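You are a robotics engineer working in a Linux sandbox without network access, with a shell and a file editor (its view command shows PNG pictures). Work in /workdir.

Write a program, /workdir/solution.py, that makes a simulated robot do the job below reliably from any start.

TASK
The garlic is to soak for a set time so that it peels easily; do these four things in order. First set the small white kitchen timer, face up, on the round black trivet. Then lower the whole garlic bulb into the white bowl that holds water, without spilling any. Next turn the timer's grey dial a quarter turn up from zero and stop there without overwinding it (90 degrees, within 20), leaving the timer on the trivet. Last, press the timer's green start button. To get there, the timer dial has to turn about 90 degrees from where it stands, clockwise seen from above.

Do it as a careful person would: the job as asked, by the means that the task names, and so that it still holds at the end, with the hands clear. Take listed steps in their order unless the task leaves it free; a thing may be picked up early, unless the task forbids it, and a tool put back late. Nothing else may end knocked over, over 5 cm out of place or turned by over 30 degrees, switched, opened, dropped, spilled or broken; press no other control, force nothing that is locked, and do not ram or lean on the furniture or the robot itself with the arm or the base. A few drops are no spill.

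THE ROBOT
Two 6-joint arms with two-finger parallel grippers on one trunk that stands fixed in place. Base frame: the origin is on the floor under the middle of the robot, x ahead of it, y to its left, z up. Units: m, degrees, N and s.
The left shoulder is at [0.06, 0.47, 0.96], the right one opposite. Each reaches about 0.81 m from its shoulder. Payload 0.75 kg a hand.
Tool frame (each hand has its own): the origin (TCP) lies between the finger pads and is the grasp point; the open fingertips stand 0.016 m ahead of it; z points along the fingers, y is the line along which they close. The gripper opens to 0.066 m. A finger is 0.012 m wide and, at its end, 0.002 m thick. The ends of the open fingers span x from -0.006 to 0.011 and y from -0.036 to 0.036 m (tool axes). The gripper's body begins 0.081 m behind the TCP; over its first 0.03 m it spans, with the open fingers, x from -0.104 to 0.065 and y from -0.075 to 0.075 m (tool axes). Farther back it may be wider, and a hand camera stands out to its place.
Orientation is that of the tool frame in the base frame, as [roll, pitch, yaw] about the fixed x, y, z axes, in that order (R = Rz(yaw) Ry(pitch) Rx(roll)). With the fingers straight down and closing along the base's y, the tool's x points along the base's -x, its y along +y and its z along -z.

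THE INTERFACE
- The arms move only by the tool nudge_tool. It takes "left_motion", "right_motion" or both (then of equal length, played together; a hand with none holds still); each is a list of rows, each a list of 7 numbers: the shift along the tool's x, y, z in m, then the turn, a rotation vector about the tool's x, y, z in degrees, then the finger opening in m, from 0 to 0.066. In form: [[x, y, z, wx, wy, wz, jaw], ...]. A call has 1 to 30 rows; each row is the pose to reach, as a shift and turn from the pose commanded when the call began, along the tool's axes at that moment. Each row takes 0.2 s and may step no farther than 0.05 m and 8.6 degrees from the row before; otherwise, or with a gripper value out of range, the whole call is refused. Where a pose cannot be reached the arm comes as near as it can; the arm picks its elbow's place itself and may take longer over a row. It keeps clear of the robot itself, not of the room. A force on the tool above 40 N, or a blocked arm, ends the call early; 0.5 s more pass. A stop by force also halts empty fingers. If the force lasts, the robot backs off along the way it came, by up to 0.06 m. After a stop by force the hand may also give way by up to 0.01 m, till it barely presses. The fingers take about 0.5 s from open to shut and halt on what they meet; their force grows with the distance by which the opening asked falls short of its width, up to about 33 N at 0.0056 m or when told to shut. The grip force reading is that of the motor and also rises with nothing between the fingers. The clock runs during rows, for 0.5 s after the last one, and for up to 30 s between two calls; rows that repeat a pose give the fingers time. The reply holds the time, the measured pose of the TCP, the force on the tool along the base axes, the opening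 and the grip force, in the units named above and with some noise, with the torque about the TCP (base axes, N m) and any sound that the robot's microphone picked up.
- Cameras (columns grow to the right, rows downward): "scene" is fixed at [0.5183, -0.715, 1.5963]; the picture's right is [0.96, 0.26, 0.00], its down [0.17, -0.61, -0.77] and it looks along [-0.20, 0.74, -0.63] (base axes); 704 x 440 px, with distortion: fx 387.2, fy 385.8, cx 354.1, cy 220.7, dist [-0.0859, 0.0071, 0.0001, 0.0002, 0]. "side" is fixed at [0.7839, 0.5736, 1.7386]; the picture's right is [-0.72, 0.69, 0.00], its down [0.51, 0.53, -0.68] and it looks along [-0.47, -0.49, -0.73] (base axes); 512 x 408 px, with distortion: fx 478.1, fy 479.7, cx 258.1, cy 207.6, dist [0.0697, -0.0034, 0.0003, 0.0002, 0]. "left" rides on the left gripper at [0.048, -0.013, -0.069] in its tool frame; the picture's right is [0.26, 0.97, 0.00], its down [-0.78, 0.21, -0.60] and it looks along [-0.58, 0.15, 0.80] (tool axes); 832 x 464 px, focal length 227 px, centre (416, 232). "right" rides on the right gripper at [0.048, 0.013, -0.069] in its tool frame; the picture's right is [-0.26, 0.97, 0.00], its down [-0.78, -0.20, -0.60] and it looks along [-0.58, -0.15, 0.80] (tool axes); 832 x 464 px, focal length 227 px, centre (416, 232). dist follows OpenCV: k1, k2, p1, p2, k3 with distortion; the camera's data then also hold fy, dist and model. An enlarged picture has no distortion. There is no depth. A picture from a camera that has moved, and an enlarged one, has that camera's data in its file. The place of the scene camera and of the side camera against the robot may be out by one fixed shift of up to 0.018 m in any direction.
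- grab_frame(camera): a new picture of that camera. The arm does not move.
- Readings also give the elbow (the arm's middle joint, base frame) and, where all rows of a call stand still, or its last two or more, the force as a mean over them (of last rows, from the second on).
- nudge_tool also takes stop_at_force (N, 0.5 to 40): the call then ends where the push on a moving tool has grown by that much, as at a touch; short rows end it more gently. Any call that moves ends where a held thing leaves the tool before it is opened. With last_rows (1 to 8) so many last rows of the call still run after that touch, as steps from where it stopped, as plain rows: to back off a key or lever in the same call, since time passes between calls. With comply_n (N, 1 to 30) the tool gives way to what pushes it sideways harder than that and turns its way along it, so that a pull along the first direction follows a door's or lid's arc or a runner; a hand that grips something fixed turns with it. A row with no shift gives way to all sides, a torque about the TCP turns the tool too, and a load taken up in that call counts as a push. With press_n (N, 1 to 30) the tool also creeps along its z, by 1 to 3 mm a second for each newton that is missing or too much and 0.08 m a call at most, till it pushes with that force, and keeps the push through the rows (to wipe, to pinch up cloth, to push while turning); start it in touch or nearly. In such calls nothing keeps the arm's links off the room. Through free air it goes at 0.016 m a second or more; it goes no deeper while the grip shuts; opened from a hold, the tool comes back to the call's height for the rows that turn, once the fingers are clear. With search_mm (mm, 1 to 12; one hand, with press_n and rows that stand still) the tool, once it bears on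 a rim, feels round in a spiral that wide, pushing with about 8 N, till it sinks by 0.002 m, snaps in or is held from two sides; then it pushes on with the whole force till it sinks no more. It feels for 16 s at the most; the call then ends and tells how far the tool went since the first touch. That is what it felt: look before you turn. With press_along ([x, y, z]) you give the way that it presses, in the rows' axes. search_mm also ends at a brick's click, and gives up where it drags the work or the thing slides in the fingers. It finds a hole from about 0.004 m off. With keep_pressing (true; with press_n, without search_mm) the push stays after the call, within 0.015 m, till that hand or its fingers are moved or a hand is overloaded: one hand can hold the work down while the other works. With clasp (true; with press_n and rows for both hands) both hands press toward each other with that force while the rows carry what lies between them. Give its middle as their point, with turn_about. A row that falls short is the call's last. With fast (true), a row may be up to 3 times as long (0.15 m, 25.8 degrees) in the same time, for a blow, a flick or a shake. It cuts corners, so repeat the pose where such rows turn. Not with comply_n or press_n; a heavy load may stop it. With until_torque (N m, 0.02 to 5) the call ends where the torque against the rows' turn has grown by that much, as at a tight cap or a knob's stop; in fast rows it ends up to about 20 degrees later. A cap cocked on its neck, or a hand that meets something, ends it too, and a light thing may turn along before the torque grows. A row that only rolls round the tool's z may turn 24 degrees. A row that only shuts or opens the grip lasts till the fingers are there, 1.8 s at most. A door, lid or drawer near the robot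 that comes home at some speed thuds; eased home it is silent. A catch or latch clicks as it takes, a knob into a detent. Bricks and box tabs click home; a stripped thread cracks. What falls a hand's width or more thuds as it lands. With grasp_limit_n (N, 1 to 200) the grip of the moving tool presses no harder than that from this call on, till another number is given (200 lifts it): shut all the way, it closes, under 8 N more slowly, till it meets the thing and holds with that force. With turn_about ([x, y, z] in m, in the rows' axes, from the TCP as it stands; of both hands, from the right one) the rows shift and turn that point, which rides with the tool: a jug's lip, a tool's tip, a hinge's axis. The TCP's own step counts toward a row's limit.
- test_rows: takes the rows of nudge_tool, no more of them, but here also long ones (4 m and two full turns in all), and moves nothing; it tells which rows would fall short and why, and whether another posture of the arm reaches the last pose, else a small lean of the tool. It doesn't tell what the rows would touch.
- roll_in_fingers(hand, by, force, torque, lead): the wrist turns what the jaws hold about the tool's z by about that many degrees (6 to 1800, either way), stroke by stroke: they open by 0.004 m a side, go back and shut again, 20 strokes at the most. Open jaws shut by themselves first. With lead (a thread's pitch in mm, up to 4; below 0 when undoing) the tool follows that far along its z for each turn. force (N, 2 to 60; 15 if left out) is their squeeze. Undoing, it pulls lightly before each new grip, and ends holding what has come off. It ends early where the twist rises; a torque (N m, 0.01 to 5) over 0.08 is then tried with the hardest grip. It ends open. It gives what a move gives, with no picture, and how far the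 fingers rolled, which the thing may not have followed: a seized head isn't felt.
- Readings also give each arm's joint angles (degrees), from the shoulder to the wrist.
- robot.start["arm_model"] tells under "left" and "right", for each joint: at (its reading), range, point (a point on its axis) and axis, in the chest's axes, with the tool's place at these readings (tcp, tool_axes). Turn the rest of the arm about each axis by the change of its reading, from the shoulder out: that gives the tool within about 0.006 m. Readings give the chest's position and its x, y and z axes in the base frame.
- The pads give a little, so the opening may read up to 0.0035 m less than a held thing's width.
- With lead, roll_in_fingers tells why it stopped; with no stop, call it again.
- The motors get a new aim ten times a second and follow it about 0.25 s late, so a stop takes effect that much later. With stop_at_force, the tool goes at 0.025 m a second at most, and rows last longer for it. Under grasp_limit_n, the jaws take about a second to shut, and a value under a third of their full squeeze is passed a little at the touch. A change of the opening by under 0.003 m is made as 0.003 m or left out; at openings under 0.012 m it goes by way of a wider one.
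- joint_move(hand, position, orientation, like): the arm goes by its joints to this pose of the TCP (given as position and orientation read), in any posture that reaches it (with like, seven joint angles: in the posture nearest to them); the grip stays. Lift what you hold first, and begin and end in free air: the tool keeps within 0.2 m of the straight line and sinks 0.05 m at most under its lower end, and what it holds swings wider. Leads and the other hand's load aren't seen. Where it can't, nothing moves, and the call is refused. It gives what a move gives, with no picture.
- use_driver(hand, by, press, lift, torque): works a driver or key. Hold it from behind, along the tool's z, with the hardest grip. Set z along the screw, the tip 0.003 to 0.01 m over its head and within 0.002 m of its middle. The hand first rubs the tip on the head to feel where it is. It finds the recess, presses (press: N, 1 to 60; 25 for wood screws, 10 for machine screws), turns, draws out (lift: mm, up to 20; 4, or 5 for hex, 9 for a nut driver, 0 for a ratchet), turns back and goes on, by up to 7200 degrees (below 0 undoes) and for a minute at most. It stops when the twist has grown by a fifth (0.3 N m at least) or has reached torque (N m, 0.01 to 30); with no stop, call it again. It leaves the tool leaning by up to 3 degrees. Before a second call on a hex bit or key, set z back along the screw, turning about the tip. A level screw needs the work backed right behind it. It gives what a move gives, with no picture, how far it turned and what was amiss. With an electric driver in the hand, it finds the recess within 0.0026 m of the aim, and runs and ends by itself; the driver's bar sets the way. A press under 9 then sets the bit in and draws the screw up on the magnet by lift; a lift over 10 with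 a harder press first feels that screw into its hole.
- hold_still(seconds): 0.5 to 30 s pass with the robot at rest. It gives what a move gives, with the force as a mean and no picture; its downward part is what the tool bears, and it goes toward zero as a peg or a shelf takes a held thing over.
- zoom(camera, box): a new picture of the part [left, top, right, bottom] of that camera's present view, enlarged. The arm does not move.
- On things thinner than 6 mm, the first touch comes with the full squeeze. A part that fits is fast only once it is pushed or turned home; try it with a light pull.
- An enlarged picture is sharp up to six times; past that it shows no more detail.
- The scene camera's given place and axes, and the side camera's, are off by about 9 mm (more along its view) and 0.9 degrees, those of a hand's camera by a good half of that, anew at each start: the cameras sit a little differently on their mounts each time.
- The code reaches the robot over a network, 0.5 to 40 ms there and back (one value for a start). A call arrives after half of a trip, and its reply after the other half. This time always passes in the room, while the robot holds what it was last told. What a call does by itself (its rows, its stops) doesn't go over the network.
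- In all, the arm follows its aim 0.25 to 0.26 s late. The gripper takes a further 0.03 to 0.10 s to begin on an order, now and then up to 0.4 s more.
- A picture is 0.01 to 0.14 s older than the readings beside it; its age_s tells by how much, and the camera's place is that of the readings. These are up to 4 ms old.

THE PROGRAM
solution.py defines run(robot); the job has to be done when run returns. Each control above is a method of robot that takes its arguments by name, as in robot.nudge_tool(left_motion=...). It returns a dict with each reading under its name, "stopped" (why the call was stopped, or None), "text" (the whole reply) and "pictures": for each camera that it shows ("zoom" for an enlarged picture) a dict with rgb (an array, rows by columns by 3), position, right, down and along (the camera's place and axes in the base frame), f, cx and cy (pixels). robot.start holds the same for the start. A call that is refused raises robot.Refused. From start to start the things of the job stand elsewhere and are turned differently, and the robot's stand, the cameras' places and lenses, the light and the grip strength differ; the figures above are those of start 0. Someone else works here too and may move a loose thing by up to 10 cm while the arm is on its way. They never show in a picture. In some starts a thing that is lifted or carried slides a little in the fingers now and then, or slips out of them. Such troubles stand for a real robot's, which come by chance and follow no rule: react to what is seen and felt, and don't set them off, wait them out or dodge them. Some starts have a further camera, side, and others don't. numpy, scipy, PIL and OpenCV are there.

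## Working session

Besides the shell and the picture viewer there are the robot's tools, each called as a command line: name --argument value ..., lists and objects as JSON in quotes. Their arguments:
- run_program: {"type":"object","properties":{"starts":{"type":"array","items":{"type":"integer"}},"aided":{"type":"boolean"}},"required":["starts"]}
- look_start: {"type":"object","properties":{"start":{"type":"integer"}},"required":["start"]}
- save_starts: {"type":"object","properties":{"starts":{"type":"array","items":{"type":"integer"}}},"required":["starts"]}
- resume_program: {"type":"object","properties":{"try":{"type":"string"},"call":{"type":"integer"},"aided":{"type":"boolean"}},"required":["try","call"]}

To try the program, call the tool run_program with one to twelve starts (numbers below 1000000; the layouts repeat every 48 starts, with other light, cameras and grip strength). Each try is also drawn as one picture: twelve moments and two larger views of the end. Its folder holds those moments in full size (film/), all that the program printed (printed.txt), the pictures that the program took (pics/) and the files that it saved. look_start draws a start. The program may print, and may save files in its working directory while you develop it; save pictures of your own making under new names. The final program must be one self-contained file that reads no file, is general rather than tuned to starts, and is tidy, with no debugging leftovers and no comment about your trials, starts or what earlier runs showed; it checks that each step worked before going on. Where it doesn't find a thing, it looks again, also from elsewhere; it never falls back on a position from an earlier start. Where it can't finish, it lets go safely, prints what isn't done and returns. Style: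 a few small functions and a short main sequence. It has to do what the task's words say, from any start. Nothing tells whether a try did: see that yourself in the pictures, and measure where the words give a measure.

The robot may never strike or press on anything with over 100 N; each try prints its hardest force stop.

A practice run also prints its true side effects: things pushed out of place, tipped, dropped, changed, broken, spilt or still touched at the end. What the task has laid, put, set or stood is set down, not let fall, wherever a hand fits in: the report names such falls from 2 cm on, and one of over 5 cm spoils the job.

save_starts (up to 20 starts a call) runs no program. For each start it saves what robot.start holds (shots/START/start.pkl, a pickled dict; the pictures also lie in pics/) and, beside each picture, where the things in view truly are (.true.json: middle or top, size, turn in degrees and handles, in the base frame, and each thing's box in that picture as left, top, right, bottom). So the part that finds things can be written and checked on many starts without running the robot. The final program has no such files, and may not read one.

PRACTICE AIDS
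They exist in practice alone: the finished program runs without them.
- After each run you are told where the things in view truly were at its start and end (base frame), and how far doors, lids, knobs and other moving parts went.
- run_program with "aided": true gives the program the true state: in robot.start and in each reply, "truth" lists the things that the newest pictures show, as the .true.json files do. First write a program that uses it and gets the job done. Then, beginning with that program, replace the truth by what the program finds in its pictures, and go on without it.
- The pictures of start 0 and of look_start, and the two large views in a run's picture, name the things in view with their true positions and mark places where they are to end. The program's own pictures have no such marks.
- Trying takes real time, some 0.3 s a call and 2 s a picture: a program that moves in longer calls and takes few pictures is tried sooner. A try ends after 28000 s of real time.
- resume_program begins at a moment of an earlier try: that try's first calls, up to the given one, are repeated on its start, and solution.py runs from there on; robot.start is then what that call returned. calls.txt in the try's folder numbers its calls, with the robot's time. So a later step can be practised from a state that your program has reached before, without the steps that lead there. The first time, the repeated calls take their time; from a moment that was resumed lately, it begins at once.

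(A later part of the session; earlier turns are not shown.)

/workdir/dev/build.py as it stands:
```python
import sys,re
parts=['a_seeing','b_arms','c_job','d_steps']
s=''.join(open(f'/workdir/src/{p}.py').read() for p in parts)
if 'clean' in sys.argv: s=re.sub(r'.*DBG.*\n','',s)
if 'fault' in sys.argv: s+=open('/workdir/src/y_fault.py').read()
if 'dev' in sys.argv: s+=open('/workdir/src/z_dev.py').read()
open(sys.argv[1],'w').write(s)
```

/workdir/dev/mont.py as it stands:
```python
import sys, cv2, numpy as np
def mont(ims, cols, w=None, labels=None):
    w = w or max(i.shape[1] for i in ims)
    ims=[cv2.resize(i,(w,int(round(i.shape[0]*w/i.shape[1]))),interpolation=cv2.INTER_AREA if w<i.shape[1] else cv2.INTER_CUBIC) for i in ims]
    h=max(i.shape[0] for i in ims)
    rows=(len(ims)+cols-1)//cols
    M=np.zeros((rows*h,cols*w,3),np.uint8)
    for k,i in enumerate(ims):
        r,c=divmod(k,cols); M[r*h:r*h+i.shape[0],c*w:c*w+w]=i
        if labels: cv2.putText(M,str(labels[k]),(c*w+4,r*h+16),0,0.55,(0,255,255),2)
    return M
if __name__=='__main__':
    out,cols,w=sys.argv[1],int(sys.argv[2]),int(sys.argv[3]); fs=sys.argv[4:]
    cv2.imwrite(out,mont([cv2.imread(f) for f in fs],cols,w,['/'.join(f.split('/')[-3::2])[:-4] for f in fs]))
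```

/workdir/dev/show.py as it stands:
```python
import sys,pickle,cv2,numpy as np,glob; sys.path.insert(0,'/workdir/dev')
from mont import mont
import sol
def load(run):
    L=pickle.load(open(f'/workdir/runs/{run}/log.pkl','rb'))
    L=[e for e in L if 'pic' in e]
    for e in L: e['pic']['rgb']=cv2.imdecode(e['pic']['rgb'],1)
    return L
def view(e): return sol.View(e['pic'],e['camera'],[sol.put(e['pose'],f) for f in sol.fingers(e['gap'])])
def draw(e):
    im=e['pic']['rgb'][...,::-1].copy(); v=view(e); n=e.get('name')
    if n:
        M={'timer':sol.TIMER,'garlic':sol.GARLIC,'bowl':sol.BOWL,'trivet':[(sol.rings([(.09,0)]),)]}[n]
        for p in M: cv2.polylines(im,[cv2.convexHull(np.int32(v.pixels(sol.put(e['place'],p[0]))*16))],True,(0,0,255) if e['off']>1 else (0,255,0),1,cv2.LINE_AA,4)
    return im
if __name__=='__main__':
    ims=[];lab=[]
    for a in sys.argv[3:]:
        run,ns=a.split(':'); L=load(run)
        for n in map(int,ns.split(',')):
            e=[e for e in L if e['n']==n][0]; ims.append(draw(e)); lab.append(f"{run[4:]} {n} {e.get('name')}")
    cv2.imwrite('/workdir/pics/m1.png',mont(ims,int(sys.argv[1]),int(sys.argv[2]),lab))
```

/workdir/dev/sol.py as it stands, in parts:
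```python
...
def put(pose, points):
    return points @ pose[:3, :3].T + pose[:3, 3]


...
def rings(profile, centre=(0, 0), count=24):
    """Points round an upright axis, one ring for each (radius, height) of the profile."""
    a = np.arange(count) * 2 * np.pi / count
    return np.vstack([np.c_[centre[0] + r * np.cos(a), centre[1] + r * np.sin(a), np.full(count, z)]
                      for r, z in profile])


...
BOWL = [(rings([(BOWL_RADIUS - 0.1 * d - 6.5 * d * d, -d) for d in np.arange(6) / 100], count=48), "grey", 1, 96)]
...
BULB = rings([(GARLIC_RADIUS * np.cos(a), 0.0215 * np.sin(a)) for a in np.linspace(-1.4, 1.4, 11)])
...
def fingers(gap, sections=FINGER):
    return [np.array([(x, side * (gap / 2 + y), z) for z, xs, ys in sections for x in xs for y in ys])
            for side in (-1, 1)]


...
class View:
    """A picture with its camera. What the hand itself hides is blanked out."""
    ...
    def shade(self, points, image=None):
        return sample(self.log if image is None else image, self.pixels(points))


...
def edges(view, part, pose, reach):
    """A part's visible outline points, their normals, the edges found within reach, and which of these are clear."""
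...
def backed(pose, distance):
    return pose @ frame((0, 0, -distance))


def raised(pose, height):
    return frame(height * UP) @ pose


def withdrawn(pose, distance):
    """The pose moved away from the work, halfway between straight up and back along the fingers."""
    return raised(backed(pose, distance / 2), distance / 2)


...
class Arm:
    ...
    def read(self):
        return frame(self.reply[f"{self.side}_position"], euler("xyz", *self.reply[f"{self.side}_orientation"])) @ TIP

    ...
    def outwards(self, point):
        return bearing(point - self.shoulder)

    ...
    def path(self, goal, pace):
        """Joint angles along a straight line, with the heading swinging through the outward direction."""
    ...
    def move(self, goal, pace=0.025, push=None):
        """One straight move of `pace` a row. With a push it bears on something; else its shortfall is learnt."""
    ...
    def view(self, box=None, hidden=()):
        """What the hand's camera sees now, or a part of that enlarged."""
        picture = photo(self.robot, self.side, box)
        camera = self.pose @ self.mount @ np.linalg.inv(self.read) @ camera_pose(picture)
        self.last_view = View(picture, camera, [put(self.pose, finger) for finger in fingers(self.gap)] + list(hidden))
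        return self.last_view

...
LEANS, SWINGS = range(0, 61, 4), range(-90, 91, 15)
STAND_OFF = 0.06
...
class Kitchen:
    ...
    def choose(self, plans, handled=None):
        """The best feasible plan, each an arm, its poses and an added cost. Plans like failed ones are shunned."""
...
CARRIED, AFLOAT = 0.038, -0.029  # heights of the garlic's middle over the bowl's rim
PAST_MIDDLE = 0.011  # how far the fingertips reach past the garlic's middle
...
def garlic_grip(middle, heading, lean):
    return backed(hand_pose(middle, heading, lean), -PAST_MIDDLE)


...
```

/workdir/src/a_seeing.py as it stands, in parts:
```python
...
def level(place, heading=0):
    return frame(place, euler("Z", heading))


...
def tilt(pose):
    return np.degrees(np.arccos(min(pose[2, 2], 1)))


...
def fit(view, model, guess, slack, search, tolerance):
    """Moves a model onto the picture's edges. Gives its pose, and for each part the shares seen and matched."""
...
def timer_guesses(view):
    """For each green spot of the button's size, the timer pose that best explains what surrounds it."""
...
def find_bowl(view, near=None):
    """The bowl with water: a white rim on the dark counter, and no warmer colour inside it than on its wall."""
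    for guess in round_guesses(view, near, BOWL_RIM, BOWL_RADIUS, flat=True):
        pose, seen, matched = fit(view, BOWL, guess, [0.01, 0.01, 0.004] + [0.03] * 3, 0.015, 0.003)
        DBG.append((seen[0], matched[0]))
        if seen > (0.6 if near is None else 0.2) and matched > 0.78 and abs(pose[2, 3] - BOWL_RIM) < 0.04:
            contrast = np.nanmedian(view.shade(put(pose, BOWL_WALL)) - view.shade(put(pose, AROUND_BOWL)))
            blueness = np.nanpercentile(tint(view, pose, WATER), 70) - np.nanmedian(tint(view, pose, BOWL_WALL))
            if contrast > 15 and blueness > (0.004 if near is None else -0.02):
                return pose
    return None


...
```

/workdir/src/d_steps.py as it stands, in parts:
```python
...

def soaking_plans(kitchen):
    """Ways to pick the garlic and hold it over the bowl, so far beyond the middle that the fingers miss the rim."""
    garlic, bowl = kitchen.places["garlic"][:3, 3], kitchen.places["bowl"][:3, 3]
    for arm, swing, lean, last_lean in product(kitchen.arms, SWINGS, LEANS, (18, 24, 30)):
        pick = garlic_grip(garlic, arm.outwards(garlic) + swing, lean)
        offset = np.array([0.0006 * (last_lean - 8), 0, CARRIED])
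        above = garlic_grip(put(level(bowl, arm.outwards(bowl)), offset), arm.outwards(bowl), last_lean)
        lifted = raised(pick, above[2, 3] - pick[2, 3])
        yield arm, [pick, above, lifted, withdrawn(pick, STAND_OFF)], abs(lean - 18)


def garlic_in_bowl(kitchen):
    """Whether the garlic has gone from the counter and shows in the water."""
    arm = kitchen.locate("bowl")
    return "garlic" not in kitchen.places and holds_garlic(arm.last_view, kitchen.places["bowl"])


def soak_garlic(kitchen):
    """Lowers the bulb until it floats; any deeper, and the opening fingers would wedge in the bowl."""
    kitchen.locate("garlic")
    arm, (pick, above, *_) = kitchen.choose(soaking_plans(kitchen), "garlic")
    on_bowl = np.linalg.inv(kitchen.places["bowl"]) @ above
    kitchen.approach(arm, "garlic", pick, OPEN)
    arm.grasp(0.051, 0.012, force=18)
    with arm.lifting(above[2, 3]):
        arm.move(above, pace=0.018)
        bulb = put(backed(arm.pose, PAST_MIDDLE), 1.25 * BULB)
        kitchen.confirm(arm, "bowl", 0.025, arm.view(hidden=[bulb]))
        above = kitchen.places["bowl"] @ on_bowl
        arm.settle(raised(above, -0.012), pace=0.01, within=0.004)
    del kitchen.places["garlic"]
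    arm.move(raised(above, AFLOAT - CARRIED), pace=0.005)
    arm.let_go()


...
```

```bash
cd /workdir && grep -E "look bowl" runs/026_start19206/trace.txt | cut -c1-190 | head -12; grep -h -B2 "look bowl" runs/01[6-9]*/trace.txt runs/02*/trace.txt | grep -A1 -E "gap 5[0-9]\." | grep -E "look bowl|move" | paste - - | sed -E 's/.*(ln[0-9]+) err.*look bowl (off [0-9.inf]+).*\] (\[\[.*)/\1 \2 \3/' | sort | cut -c1-100
```

```text
  8 l look bowl off 18.2 [620 288 987] tilt 0.1 true-err [-3.   3.6] wr [2.9 0.7 1.4] [[1.0, 1.0]]
 47 l look bowl off 0.8 [620 287 987] tilt 0.2 true-err [-2.6  3.4] wr [3.1 0.8 1.3] [[0.97, 1.0]]
 62 l look bowl off inf [620 287 987] tilt 0.2 true-err [-2.6  3.4] wr [3.1 0.8 1.3] [[0.14, 1.0], [0.14, 1.0], [0.66, 0.59]]
 72 l look bowl off 0.7 [620 288 987] tilt 0.1 true-err [-2.9  4.2] wr [3.1 0.9 1.3] [[1.0, 1.0]]
 88 l look bowl off inf [620 288 987] tilt 0.1 true-err [-2.9  4.2] wr [3.1 0.9 1.3] [[0.14, 1.0], [0.14, 1.0], [0.64, 0.57]]
 98 l look bowl off 1.3 [619 289 986] tilt 0.1 true-err [-4.1  4.7] wr [3.3 0.9 1. ] [[0.99, 1.0]]
111 l look bowl off inf [619 289 986] tilt 0.1 true-err [-4.1  4.7] wr [3.3 0.9 1. ] [[0.11, 1.0], [0.14, 1.0], [0.11, 1.0]]
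121 l look bowl off 0.7 [620 289 986] tilt 0.0 true-err [-3.4  5. ] wr [3.3 0.9 0.9] [[0.95, 1.0]]
134 l look bowl off inf [620 289 986] tilt 0.0 true-err [-3.4  5. ] wr [3.3 0.9 0.9] [[0.15, 1.0], [0.15, 1.0], [0.61, 0.59]]
144 l look bowl off 0.3 [619 289 986] tilt 0.0 true-err [-3.7  4.9] wr [3.3 0.9 0.9] [[1.0, 1.0]]
158 l look bowl off inf [619 289 986] tilt 0.0 true-err [-3.7  4.9] wr [3.3 0.9 0.9] [[0.14, 1.0], [0.15, 1.0], [0.67, 0.67]]
168 l look bowl off 0.1 [619 289 986] tilt 0.1 true-err [-3.5  5. ] wr [3.4 0.9 0.8] [[0.95, 1.0]]
 50 l move [ 517  117 1016] sw-0 ln24 err [-2.7  3.4  3.7] 0.5 F [ 2. -2. -8.] gap 54.6 s0.548 	 51 
 52 l look bowl off 1.8 [623 287 989] tilt 0.3 true-err [-0.4  3.3] wr [3.  0.8 1.7] [[0.34, 1.0]]	 
 53 l move [ 367   71 1015] sw0 ln16 err [ 0.4 -3.3 -0.1] 0.8 F [ -1.   2. -10.] gap 54.5 s0.527 	 5
 53 l move [ 521  107 1018] sw1 ln32 err [-2.9 -0.4 -6.2] 1.4 F [ 1. -2. -8.] gap 53.3 s0.533 	 54 l
 54 l move [ 528   81 1015] sw-0 ln35 err [-2.3 -0.2 -4. ] 0.8 F [ 0. -1. -9.] gap 53.2 s0.537 	 55 
 54 l move [ 654   85 1017] sw-0 ln51 err [-1.3 -2.9 -4.7] 0.9 F [ 1. -2. -7.] gap 54.5 s0.576 	 55 
 55 l look bowl off 0.5 [418 282 986] tilt 0.1 true-err [0.2 1.3] wr [-0.5 -1.6 -0.2] [[0.29, 1.0]]	
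 55 l look bowl off 1.5 [450 363 990] tilt 0.0 true-err [-0.  -1.4] wr [2.6 0.1 0.8] [[0.23, 1.0]]	 
 55 l move [ 407  170 1012] sw0 ln16 err [-1.5  0.1 -3.2] 0.3 F [ -0.  -1. -11.] gap 54.5 s0.480 	 5
 56 l look bowl off 1.4 [508 318 988] tilt 0.1 true-err [ 0.5 -0.2] wr [ 0.7 -0.3  0.2] [[0.33, 1.0]
 56 l look bowl off 1.9 [518 319 988] tilt 0.2 true-err [-0.3  1.2] wr [2.7 0.9 0.7] [[0.28, 1.0]]	 
 57 l look bowl off 2.1 [456 327 985] tilt 0.3 true-err [-0.9  2.7] wr [ 0.7 -0.8  0.3] [[0.38, 1.0]
 57 l move [ 539  136 1019] sw45 ln52 err [-0.5  2.2 -5. ] 1.0 F [  1.   0. -10.] gap 53.6 s0.510 	 
 58 l move [ 540  131 1019] sw-15 ln20 err [-1.4  0.2 -0.7] 0.2 F [-21.  13.  -9.] gap 54.4 s0.571 	
 58 l move [ 557   82 1014] sw-0 ln40 err [-1.6  0.5 -5.1] 0.7 F [ -1.   2. -10.] gap 54.4 s0.543 	 
 59 l look bowl off 2.7 [523 280 991] tilt 0.1 true-err [-0.5 -0.5] wr [2.1 2.5 0.8] [[0.38, 1.0]]	 
 59 l move [ 453  163 1016] sw0 ln16 err [ 0.5  1.3 -0.7] 0.6 F [ -0.   0. -11.] gap 54.3 s0.514 	 6
 59 l move [ 536    9 1022] sw-0 ln52 err [-4.5 -4.7 -3. ] 1.5 F [ -2.   0. -10.] gap 55.0 s0.521 	 
 60 l look bowl off 2.7 [532 312 989] tilt 0.3 true-err [-3.  4.] wr [ 6.8 -1.4  1.7] [[0.39, 1.0]]	
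 60 l look bowl off 3.3 [523 281 992] tilt 0.1 true-err [-0.8 -0.3] wr [2.1 2.3 0.6] [[0.32, 1.0]]	 
 60 l move [ 518  116 1015] sw0 ln24 err [-1.1 -0.8 -5.5] 0.5 F [-14.  11.  -8.] gap 54.8 s0.552 	 6
 61 l look bowl off 0.8 [478 323 989] tilt 0.3 true-err [-1.1 -0.3] wr [-1.   0.4 -0.3] [[0.38, 1.0]
 61 l look bowl off 0.8 [564 229 996] tilt 0.2 true-err [-2.2 -2. ] wr [3.  3.9 2.1] [[0.23, 1.0]]	 
 61 l move [ 437  163 1018] sw0 ln16 err [-0.7  0.  -2.8] 0.3 F [ 2. -1. -9.] gap 52.8 s0.500 	 62 l
 61 l move [ 511   90 1014] sw0 ln24 err [-0.9 -0.7 -0.8] 0.3 F [-18.  15.  -8.] gap 54.3 s0.569 	 6
 62 l look bowl off inf [620 287 987] tilt 0.2 true-err [-2.6  3.4] wr [3.1 0.8 1.3] [[0.14, 1.0], [
 62 l move [ 421  191 1014] sw0 ln16 err [-1.3  2.4 -1.3] 0.5 F [ 0. -1. -9.] gap 54.2 s0.478 	 63 l
 63 l look bowl off 1.1 [481 331 991] tilt 0.4 true-err [-0.3 -3.1] wr [-1.1  1.8 -0.6] [[0.4, 1.0]]
 63 l look bowl off 1.9 [418 257 986] tilt 0.2 true-err [2.7 4.3] wr [-2.6 -1.  -0.6] [[0.29, 1.0]]	
 64 l look bowl off 1.2 [399 422 987] tilt 0.5 true-err [-0.5  1.8] wr [-1.7  0.5 -1.6] [[0.3, 1.0]]
 67 l move [ 511   40 1017] sw15 ln40 err [-0.4  0.3 -7.7] 1.0 F [  2.  -1. -10.] gap 54.7 s0.531 	 
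 69 l look bowl off 1.7 [497 243 990] tilt 0.1 true-err [-0.8 -2. ] wr [-1.5  2.7 -0.5] [[0.4, 1.0]]
 70 l move [ 540  131 1018] sw-15 ln20 err [-1.  -0.7 -1.5] 0.3 F [-21.  12.  -8.] gap 54.3 s0.572 	
 72 l look bowl off 2.9 [524 280 991] tilt 0.1 true-err [-0.5 -0.9] wr [2.1 2.4 0.8] [[0.34, 1.0]]	 
 72 l move [ 412   52 1016] sw0 ln24 err [-1.4  1.4 -1.4] 0.4 F [  0.  -0. -10.] gap 54.5 s0.532 	 7
 74 l look bowl off 2.5 [422 324 987] tilt 0.2 true-err [-1.1  1.2] wr [ 0.3 -2.  -0. ] [[0.41, 1.0]
 90 l move [ 477  183 1018] sw-30 ln12 err [ 0.3 -0.3  1. ] 0.4 F [ -2.   2. -10.] gap 54.7 s0.542 	
 92 l look bowl off 1.4 [475 314 989] tilt 0.4 true-err [ 1.7 -0.9] wr [-1.9  0.5 -0.7] [[0.32, 1.0]
 93 l move [ 479  175 1015] sw15 ln16 err [-1.7 -1.8 -0.4] 0.1 F [ -1.   2. -10.] gap 54.8 s0.533 	 
 94 l move [ 416  181 1015] sw14 ln16 err [-1.6 -2.2  1.5] 0.4 F [-0. -2. -9.] gap 53.9 s0.478 	 95 
 94 l move [ 509  176 1016] sw0 ln16 err [-0.4 -0.3 -1.4] 0.3 F [ 1. -0. -9.] gap 54.3 s0.544 	 95 l
 95 l look bowl off 0.7 [504 327 986] tilt 0.2 true-err [0.3 1. ] wr [-1.6 -1.8 -0.5] [[0.35, 1.0]]	
 96 l look bowl off 1.1 [454 333 989] tilt 0.1 true-err [-0.3 -1. ] wr [-4.8  1.1 -1.2] [[0.29, 1.0]
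 96 l look bowl off 5.2 [444 311 989] tilt 0.1 true-err [0.6 0.5] wr [-0.4  0.9 -0. ] [[0.32, 1.0]]	
109 l move [ 519  115 1014] sw-14 ln24 err [-0.4  0.2 -3.8] 0.5 F [-14.   9.  -6.] gap 54.6 s0.553 	
111 l look bowl off inf [619 289 986] tilt 0.1 true-err [-4.1  4.7] wr [3.3 0.9 1. ] [[0.11, 1.0], [
129 l move [ 532    4 1023] sw16 ln52 err [-1.5 -1.8 -2.4] 0.2 F [-0.  1. -9.] gap 54.6 s0.529 	130 
131 l look bowl off 2.2 [564 229 996] tilt 0.2 true-err [-2.2 -2.4] wr [3.3 3.8 1.5] [[0.26, 1.0]]	 
156 l move [ 517  120 1014] sw30 ln24 err [-1.   0.5 -1.7] 0.3 F [-14.  13. -10.] gap 54.0 s0.561 	1
158 l look bowl off inf [619 289 986] tilt 0.0 true-err [-3.7  4.9] wr [3.3 0.9 0.9] [[0.14, 1.0], [
203 l move [ 519  117 1014] sw-30 ln24 err [-1.6 -1.3 -2.1] 0.4 F [-18.  10.  -9.] gap 54.0 s0.560 	
205 l look bowl off inf [619 289 986] tilt 0.0 true-err [-3.7  5. ] wr [3.3 0.8 1. ] [[0.12, 1.0], [
ln18 off 0.7 [[0.39, 1.0]]
ln18 off 0.9 [[0.31, 1.0]]
ln18 off 1.1 [[0.4, 1.0]]
ln18 off 1.2 [[0.32, 1.0]]
ln18 off 1.5 [[0.33, 1.0]]
ln18 off 1.6 [[0.31, 1.0]]
ln18 off 1.6 [[0.34, 1.0]]
ln18 off 1.7 [[0.35, 1.0]]
ln18 off 1.8 [[0.4, 1.0]]
ln18 off 1.9 [[0.3, 1.0]]
ln18 off 1.9 [[0.36, 1.0]]
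ln18 off 1.9 [[0.36, 1.0]]
ln18 off 2.2 [[0.3, 1.0]]
ln18 off 2.2 [[0.3, 1.0]]
ln18 off 2.2 [[0.44, 1.0]]
ln18 off 2.5 [[0.27, 1.0]]
ln18 off 6.6 [[0.41, 1.0]]
ln24 off 1.9 [[0.29, 1.0]]
ln30 off 1.2 [[0.25, 1.0]]
ln30 off 1.4 [[0.33, 1.0]]
ln30 off 2.3 [[0.32, 1.0]]
ln30 off inf [[0.14, 1.0], [0.14, 1.0], [0.64, 0.57]]
ln30 off inf [[0.15, 1.0], [0.14, 1.0], [0.64, 0.59]]
ln30 off inf [[0.15, 1.0], [0.15, 1.0], [0.61, 0.59]]
ln30 off inf [[0.16, 1.0], [0.15, 1.0]]
```

```bash
cd /workdir && python3 dev/build.py dev/sol.py && grep -n "look bowl" runs/022_start54/trace.txt runs/026_start9602/trace.txt runs/026_start14405/trace.txt | cut -c1-70; python3 - <<'E'
import sys; sys.path.insert(0,'/workdir/dev')
from show import *
ims=[];lab=[]
for run in ('026_start19206','022_start54','026_start9602','026_start14405'):
    L=load(run); e=[e for e in L if e.get('name')=='bowl' and 0.045<e['gap']<0.06][0]
    im=draw(e)
    bulb = sol.put(sol.backed(e['pose'], sol.PAST_MIDDLE), 1.25 * sol.BULB)
    v=sol.View(e['pic'],e['camera'],[sol.put(e['pose'],f) for f in sol.fingers(e['gap'])]+[bulb])
    im[np.isnan(v.grey)]=im[np.isnan(v.grey)]*0.6+np.array([80,0,0])
    ims.append(im); lab.append(run)
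cv2.imwrite('/workdir/pics/m1.png',mont(ims,2,800,lab))
E
```

```text
runs/022_start54/trace.txt:10:  8 l look bowl off 16.2 [621 287 987] t
runs/022_start54/trace.txt:43: 39 l look bowl off 0.1 [621 287 987] ti
runs/022_start54/trace.txt:56: 52 l look bowl off 1.8 [623 287 989] ti
runs/022_start54/trace.txt:63: 59 l look bowl off 1.9 [621 287 988] ti
runs/026_start9602/trace.txt:10:  8 l look bowl off 23.5 [396 420 987]
runs/026_start9602/trace.txt:53: 49 l look bowl off 3.2 [397 422 987] 
runs/026_start9602/trace.txt:68: 64 l look bowl off 1.2 [399 422 987] 
runs/026_start9602/trace.txt:75: 71 l look bowl off 1.2 [397 422 987] 
runs/026_start14405/trace.txt:10:  8 l look bowl off 2.7 [563 229 993]
runs/026_start14405/trace.txt:44: 40 l look bowl off 0.6 [562 230 994]
runs/026_start14405/trace.txt:57: 53 l look bowl off 2.3 [564 229 995]
runs/026_start14405/trace.txt:64: 60 l look bowl off 2.0 [563 230 994]
```

View /workdir/pics/m1.png

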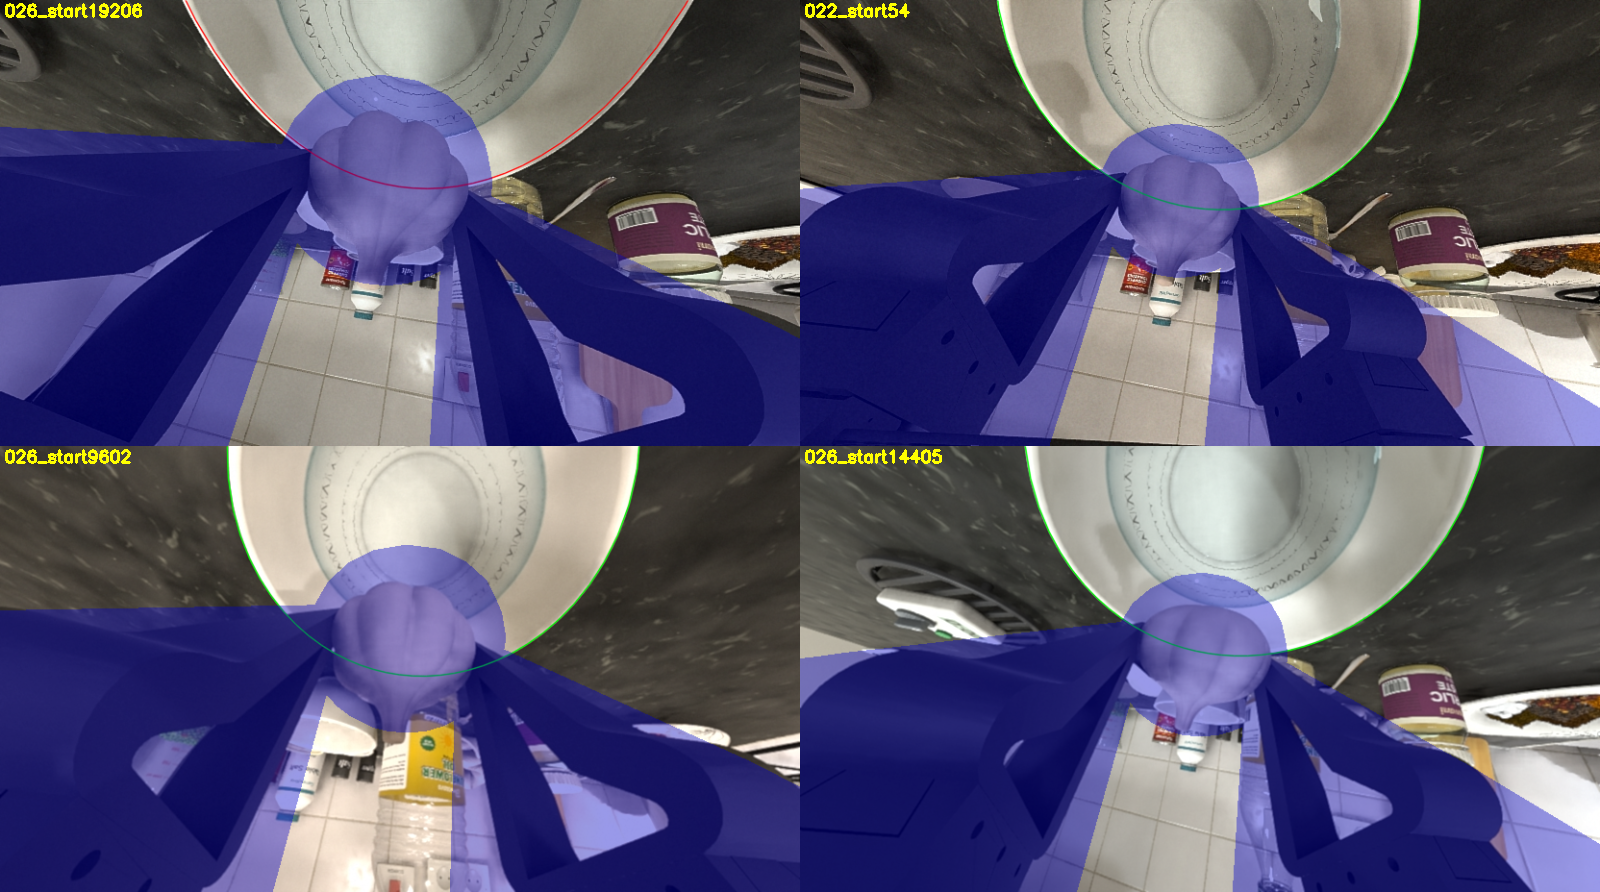

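```bash
cd /workdir && cat > dev/t31.py <<'E'
import sys,glob,json,pickle; sys.path.insert(0,'/workdir/dev')
from sol import *
import sol
fs=[]
for f in glob.glob('/workdir/runs/*/pics/000_left.json')+glob.glob('/workdir/runs/*/pics/000_right.json')+glob.glob('/workdir/shots/*/pics/000_left.json'):
    d=json.load(open(f)); fs.append((round(d['f']),d.get('cx'),d.get('cy'),f.split('/')[3]))
fs.sort(); print(fs[:3],fs[-6:], np.percentile([f[0] for f in fs],[5,25,50,75,95]), set((f[1],f[2]) for f in fs))
from show import load
e=[e for e in load('026_start19206') if e.get('name')=='bowl' and 0.045<e['gap']<0.06][0]
rel=np.linalg.inv(e['pose'])@e['camera']; print(e['pic']['f'], (rel[:3,3]*1000).round(), rel[:3,2].round(2))
for f in (205,230,300,340):
  for lean in (18,30):
    out=[]
    for back,up in ((0,0),(0.02,0),(0.04,0),(0.06,0),(0.08,0),(0.02,0.015),(0.04,0.015)):
        pose=garlic_grip(np.array([0.0006*(lean-8)-back,0,CARRIED+up]),0,lean)
        pic=dict(e['pic'],f=f); pic.pop('fy',None)
        v=View(pic,pose@rel,[put(pose,x) for x in fingers(0.054)]+[put(backed(pose,PAST_MIDDLE),1.25*BULB)])
        pts,*_=edges(v,BOWL[0],np.eye(4),4)
        ring=rings([(0.075,0)],count=96); ms=np.isfinite(v.shade(ring)).mean()
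        out.append(f"{len(pts)/96:.2f}/{ms:.2f}")
    print(f,lean,out)
E
python3 dev/t31.py
```

```text
[(227, 416.0, 232.0, '0'), (227, 416.0, 232.0, '003_start0'), (227, 416.0, 232.0, '003_start0')] [(227, 416.0, 232.0, '4'), (227, 416.0, 232.0, '5'), (227, 416.0, 232.0, '6'), (227, 416.0, 232.0, '7'), (227, 416.0, 232.0, '8'), (227, 416.0, 232.0, '9')] [227. 227. 227. 227. 227.] {(416.0, 232.0)}
226.7 [ 38.  -5. -78.] [-0.58  0.16  0.8 ]
205 18 ['0.28/0.31', '0.38/0.34', '0.61/0.46', '0.40/0.27', '0.00/0.00', '0.40/0.38', '0.64/0.51']
205 30 ['0.14/0.32', '0.29/0.35', '0.43/0.41', '0.62/0.46', '0.35/0.18', '0.29/0.35', '0.42/0.43']
230 18 ['0.24/0.28', '0.32/0.31', '0.58/0.45', '0.40/0.27', '0.00/0.01', '0.34/0.34', '0.49/0.44']
230 30 ['0.11/0.30', '0.27/0.34', '0.36/0.38', '0.62/0.48', '0.38/0.19', '0.26/0.32', '0.36/0.38']
300 18 ['0.18/0.24', '0.23/0.25', '0.30/0.28', '0.47/0.28', '0.01/0.01', '0.24/0.28', '0.31/0.29']
300 30 ['0.09/0.26', '0.21/0.27', '0.26/0.29', '0.33/0.35', '0.43/0.21', '0.18/0.27', '0.26/0.29']
340 18 ['0.16/0.21', '0.19/0.22', '0.25/0.24', '0.36/0.28', '0.01/0.01', '0.20/0.24', '0.26/0.26']
340 30 ['0.08/0.24', '0.18/0.25', '0.22/0.26', '0.27/0.29', '0.29/0.22', '0.16/0.23', '0.22/0.25']
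```

```bash
cd /workdir && python3 - <<'E'
p='/workdir/src/a_seeing.py'; s=open(p).read()
s=s.replace("if seen > (0.6 if near is None else 0.2) and matched > 0.78","if seen > (0.6 if near is None else 0.12) and matched > 0.78")
open(p,'w').write(s)
p='/workdir/src/d_steps.py'; s=open(p).read()
old=s[s.index("def soaking_plans"):s.index("def garlic_in_bowl")]
new='''def soaking_plans(kitchen):
    """Ways to pick the garlic, stop short to see the bowl, and hold it where the fingers will miss the rim."""
    garlic, bowl = kitchen.places["garlic"][:3, 3], kitchen.places["bowl"][:3, 3]
    for arm, swing, lean, last_lean in product(kitchen.arms, SWINGS, LEANS, (18, 24, 30)):
        pick = garlic_grip(garlic, arm.outwards(garlic) + swing, lean)
        short, above = (level(bowl, arm.outwards(bowl)) @ garlic_grip((beyond, 0, CARRIED), 0, last_lean)
                        for beyond in (-0.018, 0.0006 * (last_lean - 8)))
        lifted = raised(pick, above[2, 3] - pick[2, 3])
        yield arm, [pick, short, above, lifted, withdrawn(pick, STAND_OFF)], abs(lean - 18)


'''
s=s.replace(old,new)
s=s.replace("arm, (pick, above, *_) = kitchen.choose(soaking_plans(kitchen), \"garlic\")","arm, (pick, short, above, *_) = kitchen.choose(soaking_plans(kitchen), \"garlic\")")
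s=s.replace("        arm.move(above, pace=0.018)\n        bulb","        arm.move(short, pace=0.018)\n        bulb")
open(p,'w').write(s)
E
python3 dev/build.py dev/sol.py; cat dev/t7.py | head -40; cat > dev/margins.py <<'E'
import sys,glob,re,collections; sys.path.insert(0,'/workdir/dev')
from show import *
import warnings; warnings.simplefilter('ignore')
rows=collections.defaultdict(list)
for d in sorted(sum([glob.glob(f'/workdir/runs/{p}*/log.pkl') for p in sys.argv[1:]],[])):
    run=d.split('/')[3]
    for e in load(run):
        n=e.get('name')
        if n not in ('timer','garlic'): continue
        if e['off']>1: print('FAILED',run,e['n'],n); continue
        v=view(e)
        if n=='timer': p,s,m=sol.fit(v,sol.TIMER,e['place'],[0.015]*3+[0.08]*3,0.004,0.0012); rows['timer seen'].append((round(s[0],2),run,e['n'])); rows['timer m0'].append((round(m[0],2),run,e['n'])); rows['timer m123'].append((round(m[1:].sum(),2),run,e['n']))
        else: p,s,m=sol.fit(v,sol.GARLIC,e['place'],[0.01,0.01,0.002,.001,.001,.001],0.012,0.004); rows['garlic seen'].append((round(s[0],2),run,e['n'])); rows['garlic m'].append((round(m[0],2),run,e['n']))
for k,r in rows.items():
    r.sort(); print(k,len(r),'p5/50',np.percentile([x[0] for x in r],[5,50]).round(2),[(float(a),b[:3]+b[9:],c) for a,b,c in r[:6]])
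E
time python3 dev/margins.py 019 02
```

```text
import sys,time; sys.path.insert(0,'dev')
from data import load
import sol; from sol import *
sol.DBG=[]
class R: pass
def desc(arm,p):
    h,l,r=Rotation.from_matrix(p[:3,:3]@DOWN).as_euler('ZYX',degrees=True)
    return f"({wrap(h-arm.outwards(p[:3,3])):.0f},{-l:.0f})"
def sh(arm,P,n=2): return f"{arm.side[0]}{''.join(desc(arm,p) for p in P[:n])}s{max(np.linalg.norm(arm.wrist(p)) for p in P)*1000:.0f}"
for s in map(int,sys.argv[1:]) if sys.argv[1:] else range(36):
    d,T=load(s); r=R(); r.start=dict(d,pictures={}); k=Kitchen(r); out=''
    for n,m in(('timer','kitchen timer'),('trivet','trivet'),('garlic','garlic bulb'),('bowl','cereal bowl')):
        k.places[n]=level([*T[m]['centre'][:2],THINGS[n][1]],T[m]['yaw'] if n=='timer' else 0)
    t=time.time(); tm=k.places['timer']
    try:
        arm,P=k.choose(carrying_plans(k),'timer')
        out=f"{'END' if abs(tm[:3,1]@P[0][:3,1])>.7 else ''}{sh(arm,P)}"
        tm=k.places['timer']=P[1]@np.linalg.inv(P[0])@tm
        arm,P=k.choose(soaking_plans(k),'garlic'); out+=f" G {sh(arm,P)}"; del k.places['garlic']
        arm,P=k.choose(winding_plans(k.arms,tm,0,(1,.75,.5,.25)),'timer')
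        out+=f" W {'END' if abs(tm[:3,1]@P[0][:3,1])>.7 else ''}{sh(arm,P)}"
        arm,P=k.choose(pressing_plans(k)); out+=f" P {sh(arm,P,1)}"
    except Setback as e: out+=' FAIL'
    print(s,out,round(time.time()-t,1))
FAILED 019_start27 18 timer
FAILED 020_start32 83 timer
FAILED 020_start34 88 timer
FAILED 020_start53 73 garlic
FAILED 020_start53 87 garlic
FAILED 020_start53 100 garlic
FAILED 020_start53 113 garlic
FAILED 021_start73 23 timer
FAILED 022_start58 73 timer
timer seen 678 p5/50 [0.52 1.  ] [(0.35, '01928', 24), (0.36, '02154', 16), (0.36, '02254', 16), (0.37, '0199', 22), (0.37, '0199', 81), (0.38, '02154', 36)]
timer m0 678 p5/50 [0.8  0.99] [(0.34, '02173', 11), (0.37, '01923', 11), (0.45, '02030', 11), (0.59, '02173', 38), (0.6, '02173', 93), (0.66, '02081', 24)]
timer m123 678 p5/50 [1.98 2.82] [(0.83, '02030', 11), (0.88, '02173', 11), (1.02, '01923', 11), (1.32, '02030', 103), (1.41, '02058', 124), (1.57, '02614405', 121)]
garlic seen 150 p5/50 [0.88 1.  ] [(0.88, '0190', 55), (0.88, '01923', 59), (0.88, '01925', 51), (0.88, '01926', 70), (0.88, '01929', 52), (0.88, '02030', 49)]
garlic m 150 p5/50 [0.84 0.93] [(0.65, '02053', 127), (0.68, '02179', 52), (0.8, '02152', 49), (0.8, '02614405', 46), (0.82, '022100', 46), (0.82, '02252', 49)]
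real	0m31.287s
user	0m30.960s
sys	0m0.445s
```

```bash
cd /workdir && python3 dev/show.py 3 620 019_start27:18 020_start32:83 020_start34:88 021_start73:23 022_start58:73 020_start53:73 021_start79:52 021_start73:38 026_start14405:121; for a in 019_start27:18 020_start32:83 020_start34:88 021_start73:23 022_start58:73; do grep -E -B1 "^ *${a#*:} . look" runs/${a%:*}/trace.txt | cut -c1-130; done
```

```text
 17 r move [ 406 -310  972] sw68 ln44 err [ 0.5 -0.7  1.4] 0.4 F [ 1. -1.  5.] gap 65.9 s0.393 
 18 r look timer off inf [ 419 -291  941] tilt 0.2 yaw 4 true-err [20.9 57.3] -2.6 wr [-0.1  0.9 -5.3] []
 82 r move [511 -53 967] sw37 ln52 err [-0.3 -0.1 -0.4] 0.3 F [-15. -10.   0.] gap 22.1 s0.516 
 83 r look timer off inf [528 -38 956] tilt 0.3 yaw -10 true-err [-4.3  4.2] -0.2 wr [ 1.1 -0.7 -2. ] []
 87 r move [494 -23 979] sw43 ln52 err [ 0.2  0.6 -0. ] 0.3 F [21. 14.  0.] gap 22.6 s0.532 
 88 r look timer off inf [480 -41 969] tilt 0.3 yaw 180 true-err [ 3.1 -1.3] -1.1 wr [-3.1 -0.2  1.2] []
 22 r move [ 572 -242  956] sw-2 ln48 err [-0.6 -0.4 -0.8] 0.3 F [-17.  -6.  -2.] gap 22.3 s0.424 
 23 r look timer off inf [ 557 -233  946] tilt 0.3 yaw 113 true-err [ 1.5 -6.2] -1.0 wr [-3.4  0.7 -4.4] []
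 72 r move [521 -24 973] sw37 ln56 err [ 0.4 -0.  -0.9] 0.5 F [-14.  -9.   0.] gap 22.9 s0.522 
 73 r look timer off inf [538  -8 962] tilt 0.2 yaw -9 true-err [-1.2 -0.5] 0.7 wr [0.4 2.  0.6] []
```

View /workdir/pics/m1.png

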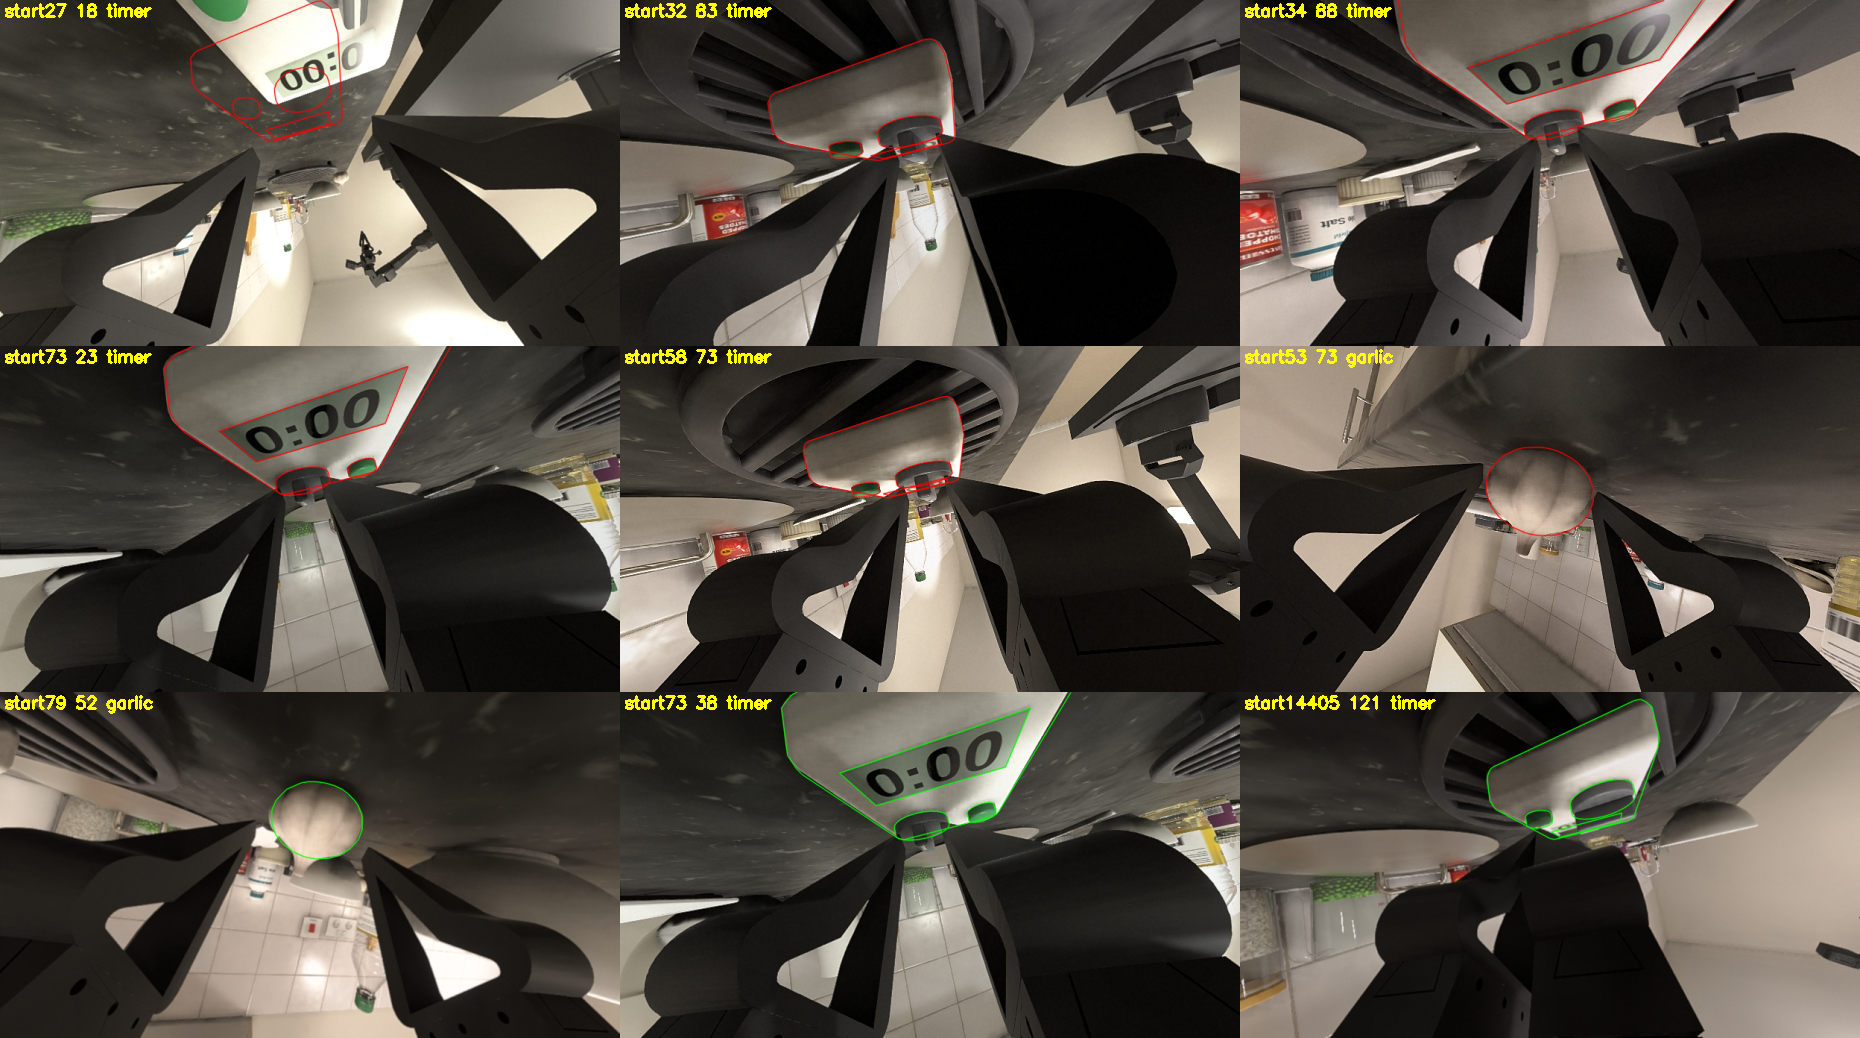

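```bash
cd /workdir && cat > dev/t32.py <<'E'
import sys,glob,re,collections; sys.path.insert(0,'/workdir/dev')
from show import *
import warnings; warnings.simplefilter('ignore')
np.set_printoptions(precision=2,suppress=True,linewidth=200)
for a in "019_start27:18 020_start32:83 020_start34:88 021_start73:23 022_start58:73 021_start73:38 021_start73:11 019_start23:11 020_start30:11".split():
    run,n=a.split(':'); e=[e for e in load(run) if e['n']==int(n)][0]; v=view(e); near=e['places']['timer']
    print(a,'off',e['off'])
    for g in [*sol.timer_guesses(v),near]:
        p,s,m=sol.fit(v,sol.TIMER,g,[0.015]*3+[0.08]*3,0.012,0.0012); print('   ',g is near,s,m,((p-near)[:3,3]*1000),round(sol.tilt(p),1))
    for search in (0.006,0.003):
        p,s,m=sol.fit(v,sol.TIMER,near,[0.002]*3+[0.02]*3,search,0.0012); print('    tight',search,s,m,((p-near)[:3,3]*1000),round(sol.tilt(p),1))
E
python3 dev/t32.py
```

```text
019_start27:18 off inf
    True [0.88 1.   1.   1.  ] [0.17 0.   0.05 0.05] [-0.3  -8.9   4.92] 3.4
    tight 0.006 [0.94 1.   1.   1.  ] [0.2  0.   0.1  0.05] [-2.38 -2.37  1.51] 2.1
    tight 0.003 [1. 1. 1. 1.] [0.21 0.04 0.12 0.05] [-1.49  0.89  0.47] 1.7
020_start32:83 off inf
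    True [0.72 0.71 0.68 0.35] [0.7  0.24 0.3  0.  ] [-1.23 -2.01  5.2 ] 8.3
    tight 0.006 [0.8  0.83 0.78 0.4 ] [0.8  1.   0.77 0.19] [-0.54 -0.14  0.47] 0.3
    tight 0.003 [0.79 0.83 0.78 0.4 ] [0.81 1.   0.77 0.19] [-0.53 -0.14  0.5 ] 0.4
020_start34:88 off inf
    True [0.39 1.   0.8  0.9 ] [0.57 1.   0.78 0.97] [ 0.08 -0.9   0.49] 0.0
    tight 0.006 [0.39 1.   0.8  0.9 ] [0.62 1.   0.78 0.94] [ 0.07 -0.91  0.5 ] 0.0
    tight 0.003 [0.39 1.   0.8  0.88] [0.62 1.   0.78 0.97] [ 0.06 -0.92  0.5 ] 0.1
021_start73:23 off inf
    False [0.45 0.75 0.68 1.  ] [0.57 1.   0.78 1.  ] [ 0.07 -0.45  0.  ] 0.3
    True [0.45 0.71 0.68 1.  ] [0.59 1.   0.78 1.  ] [ 0.08 -0.44  0.  ] 0.3
    tight 0.006 [0.45 0.71 0.68 1.  ] [0.63 1.   0.78 1.  ] [ 0.08 -0.44  0.  ] 0.2
    tight 0.003 [0.45 0.71 0.68 1.  ] [0.61 1.   0.78 1.  ] [ 0.08 -0.44  0.  ] 0.2
022_start58:73 off inf
    True [0.81 0.83 0.72 0.42] [0.6  0.95 0.79 0.29] [ 0.02 -0.32  0.62] 1.2
    tight 0.006 [0.81 0.88 0.72 0.45] [0.65 1.   0.76 0.22] [-0.06 -0.26  0.22] 0.4
    tight 0.003 [0.82 0.88 0.72 0.42] [0.66 1.   0.76 0.24] [-0.06 -0.27  0.22] 0.4
021_start73:38 off 0.000711231313045988
    False [0.45 0.79 0.7  1.  ] [0.5  0.89 0.82 1.  ] [ 0.08 -0.71  0.05] 0.3
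    True [0.45 0.79 0.7  1.  ] [0.61 0.89 0.82 1.  ] [ 0.1  -0.7   0.04] 0.3
    tight 0.006 [0.45 0.79 0.7  1.  ] [0.59 0.89 0.82 1.  ] [ 0.09 -0.7   0.05] 0.3
    tight 0.003 [0.45 0.79 0.7  1.  ] [0.59 0.89 0.82 1.  ] [ 0.08 -0.7   0.05] 0.2
021_start73:11 off 0.01504244254249197
    False [1. 1. 1. 1.] [0.98 0.83 0.95 1.  ] [-14.22   4.89   3.37] 5.2
    False [1. 1. 1. 1.] [0.98 0.88 0.95 1.  ] [-14.22   4.89   3.37] 5.2
    True [1. 1. 1. 1.] [0.98 0.83 0.95 1.  ] [-14.22   4.89   3.37] 5.2
    tight 0.006 [1. 1. 1. 1.] [0.98 0.88 0.95 1.  ] [-14.16   4.91   3.22] 5.1
    tight 0.003 [1. 1. 1. 1.] [0.26 0.17 0.17 0.12] [-2.38 -0.98 -3.91] 1.6
019_start23:11 off 0.014357397523030661
    False [1. 1. 1. 1.] [1.   0.88 0.95 1.  ] [-13.16   5.75   4.7 ] 4.5
    False [1. 1. 1. 1.] [1.   0.88 0.95 1.  ] [-13.15   5.75   4.7 ] 4.5
    True [1. 1. 1. 1.] [1.   0.88 0.95 1.  ] [-13.15   5.75   4.7 ] 4.5
    tight 0.006 [1. 1. 1. 1.] [0.55 1.   0.53 0.33] [-9.94  6.5   1.32] 3.7
    tight 0.003 [1. 1. 1. 1.] [0.23 0.12 0.07 0.15] [ 1.83  0.33 -5.23] 2.1
020_start30:11 off 0.0123291623441915
    False [1. 1. 1. 1.] [1.   0.75 0.93 1.  ] [-12.32   0.48  -0.04] 4.8
    False [1. 1. 1. 1.] [1.   0.75 0.93 1.  ] [-12.32   0.48  -0.04] 4.8
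    True [1. 1. 1. 1.] [1.   0.75 0.93 1.  ] [-12.32   0.48  -0.05] 4.8
    tight 0.006 [1. 1. 1. 1.] [1.   0.75 0.93 1.  ] [-12.3    0.52  -0.13] 4.6
    tight 0.003 [1. 1. 1. 1.] [0.16 0.08 0.28 0.12] [-2.1  -1.49 -2.85] 3.0
```

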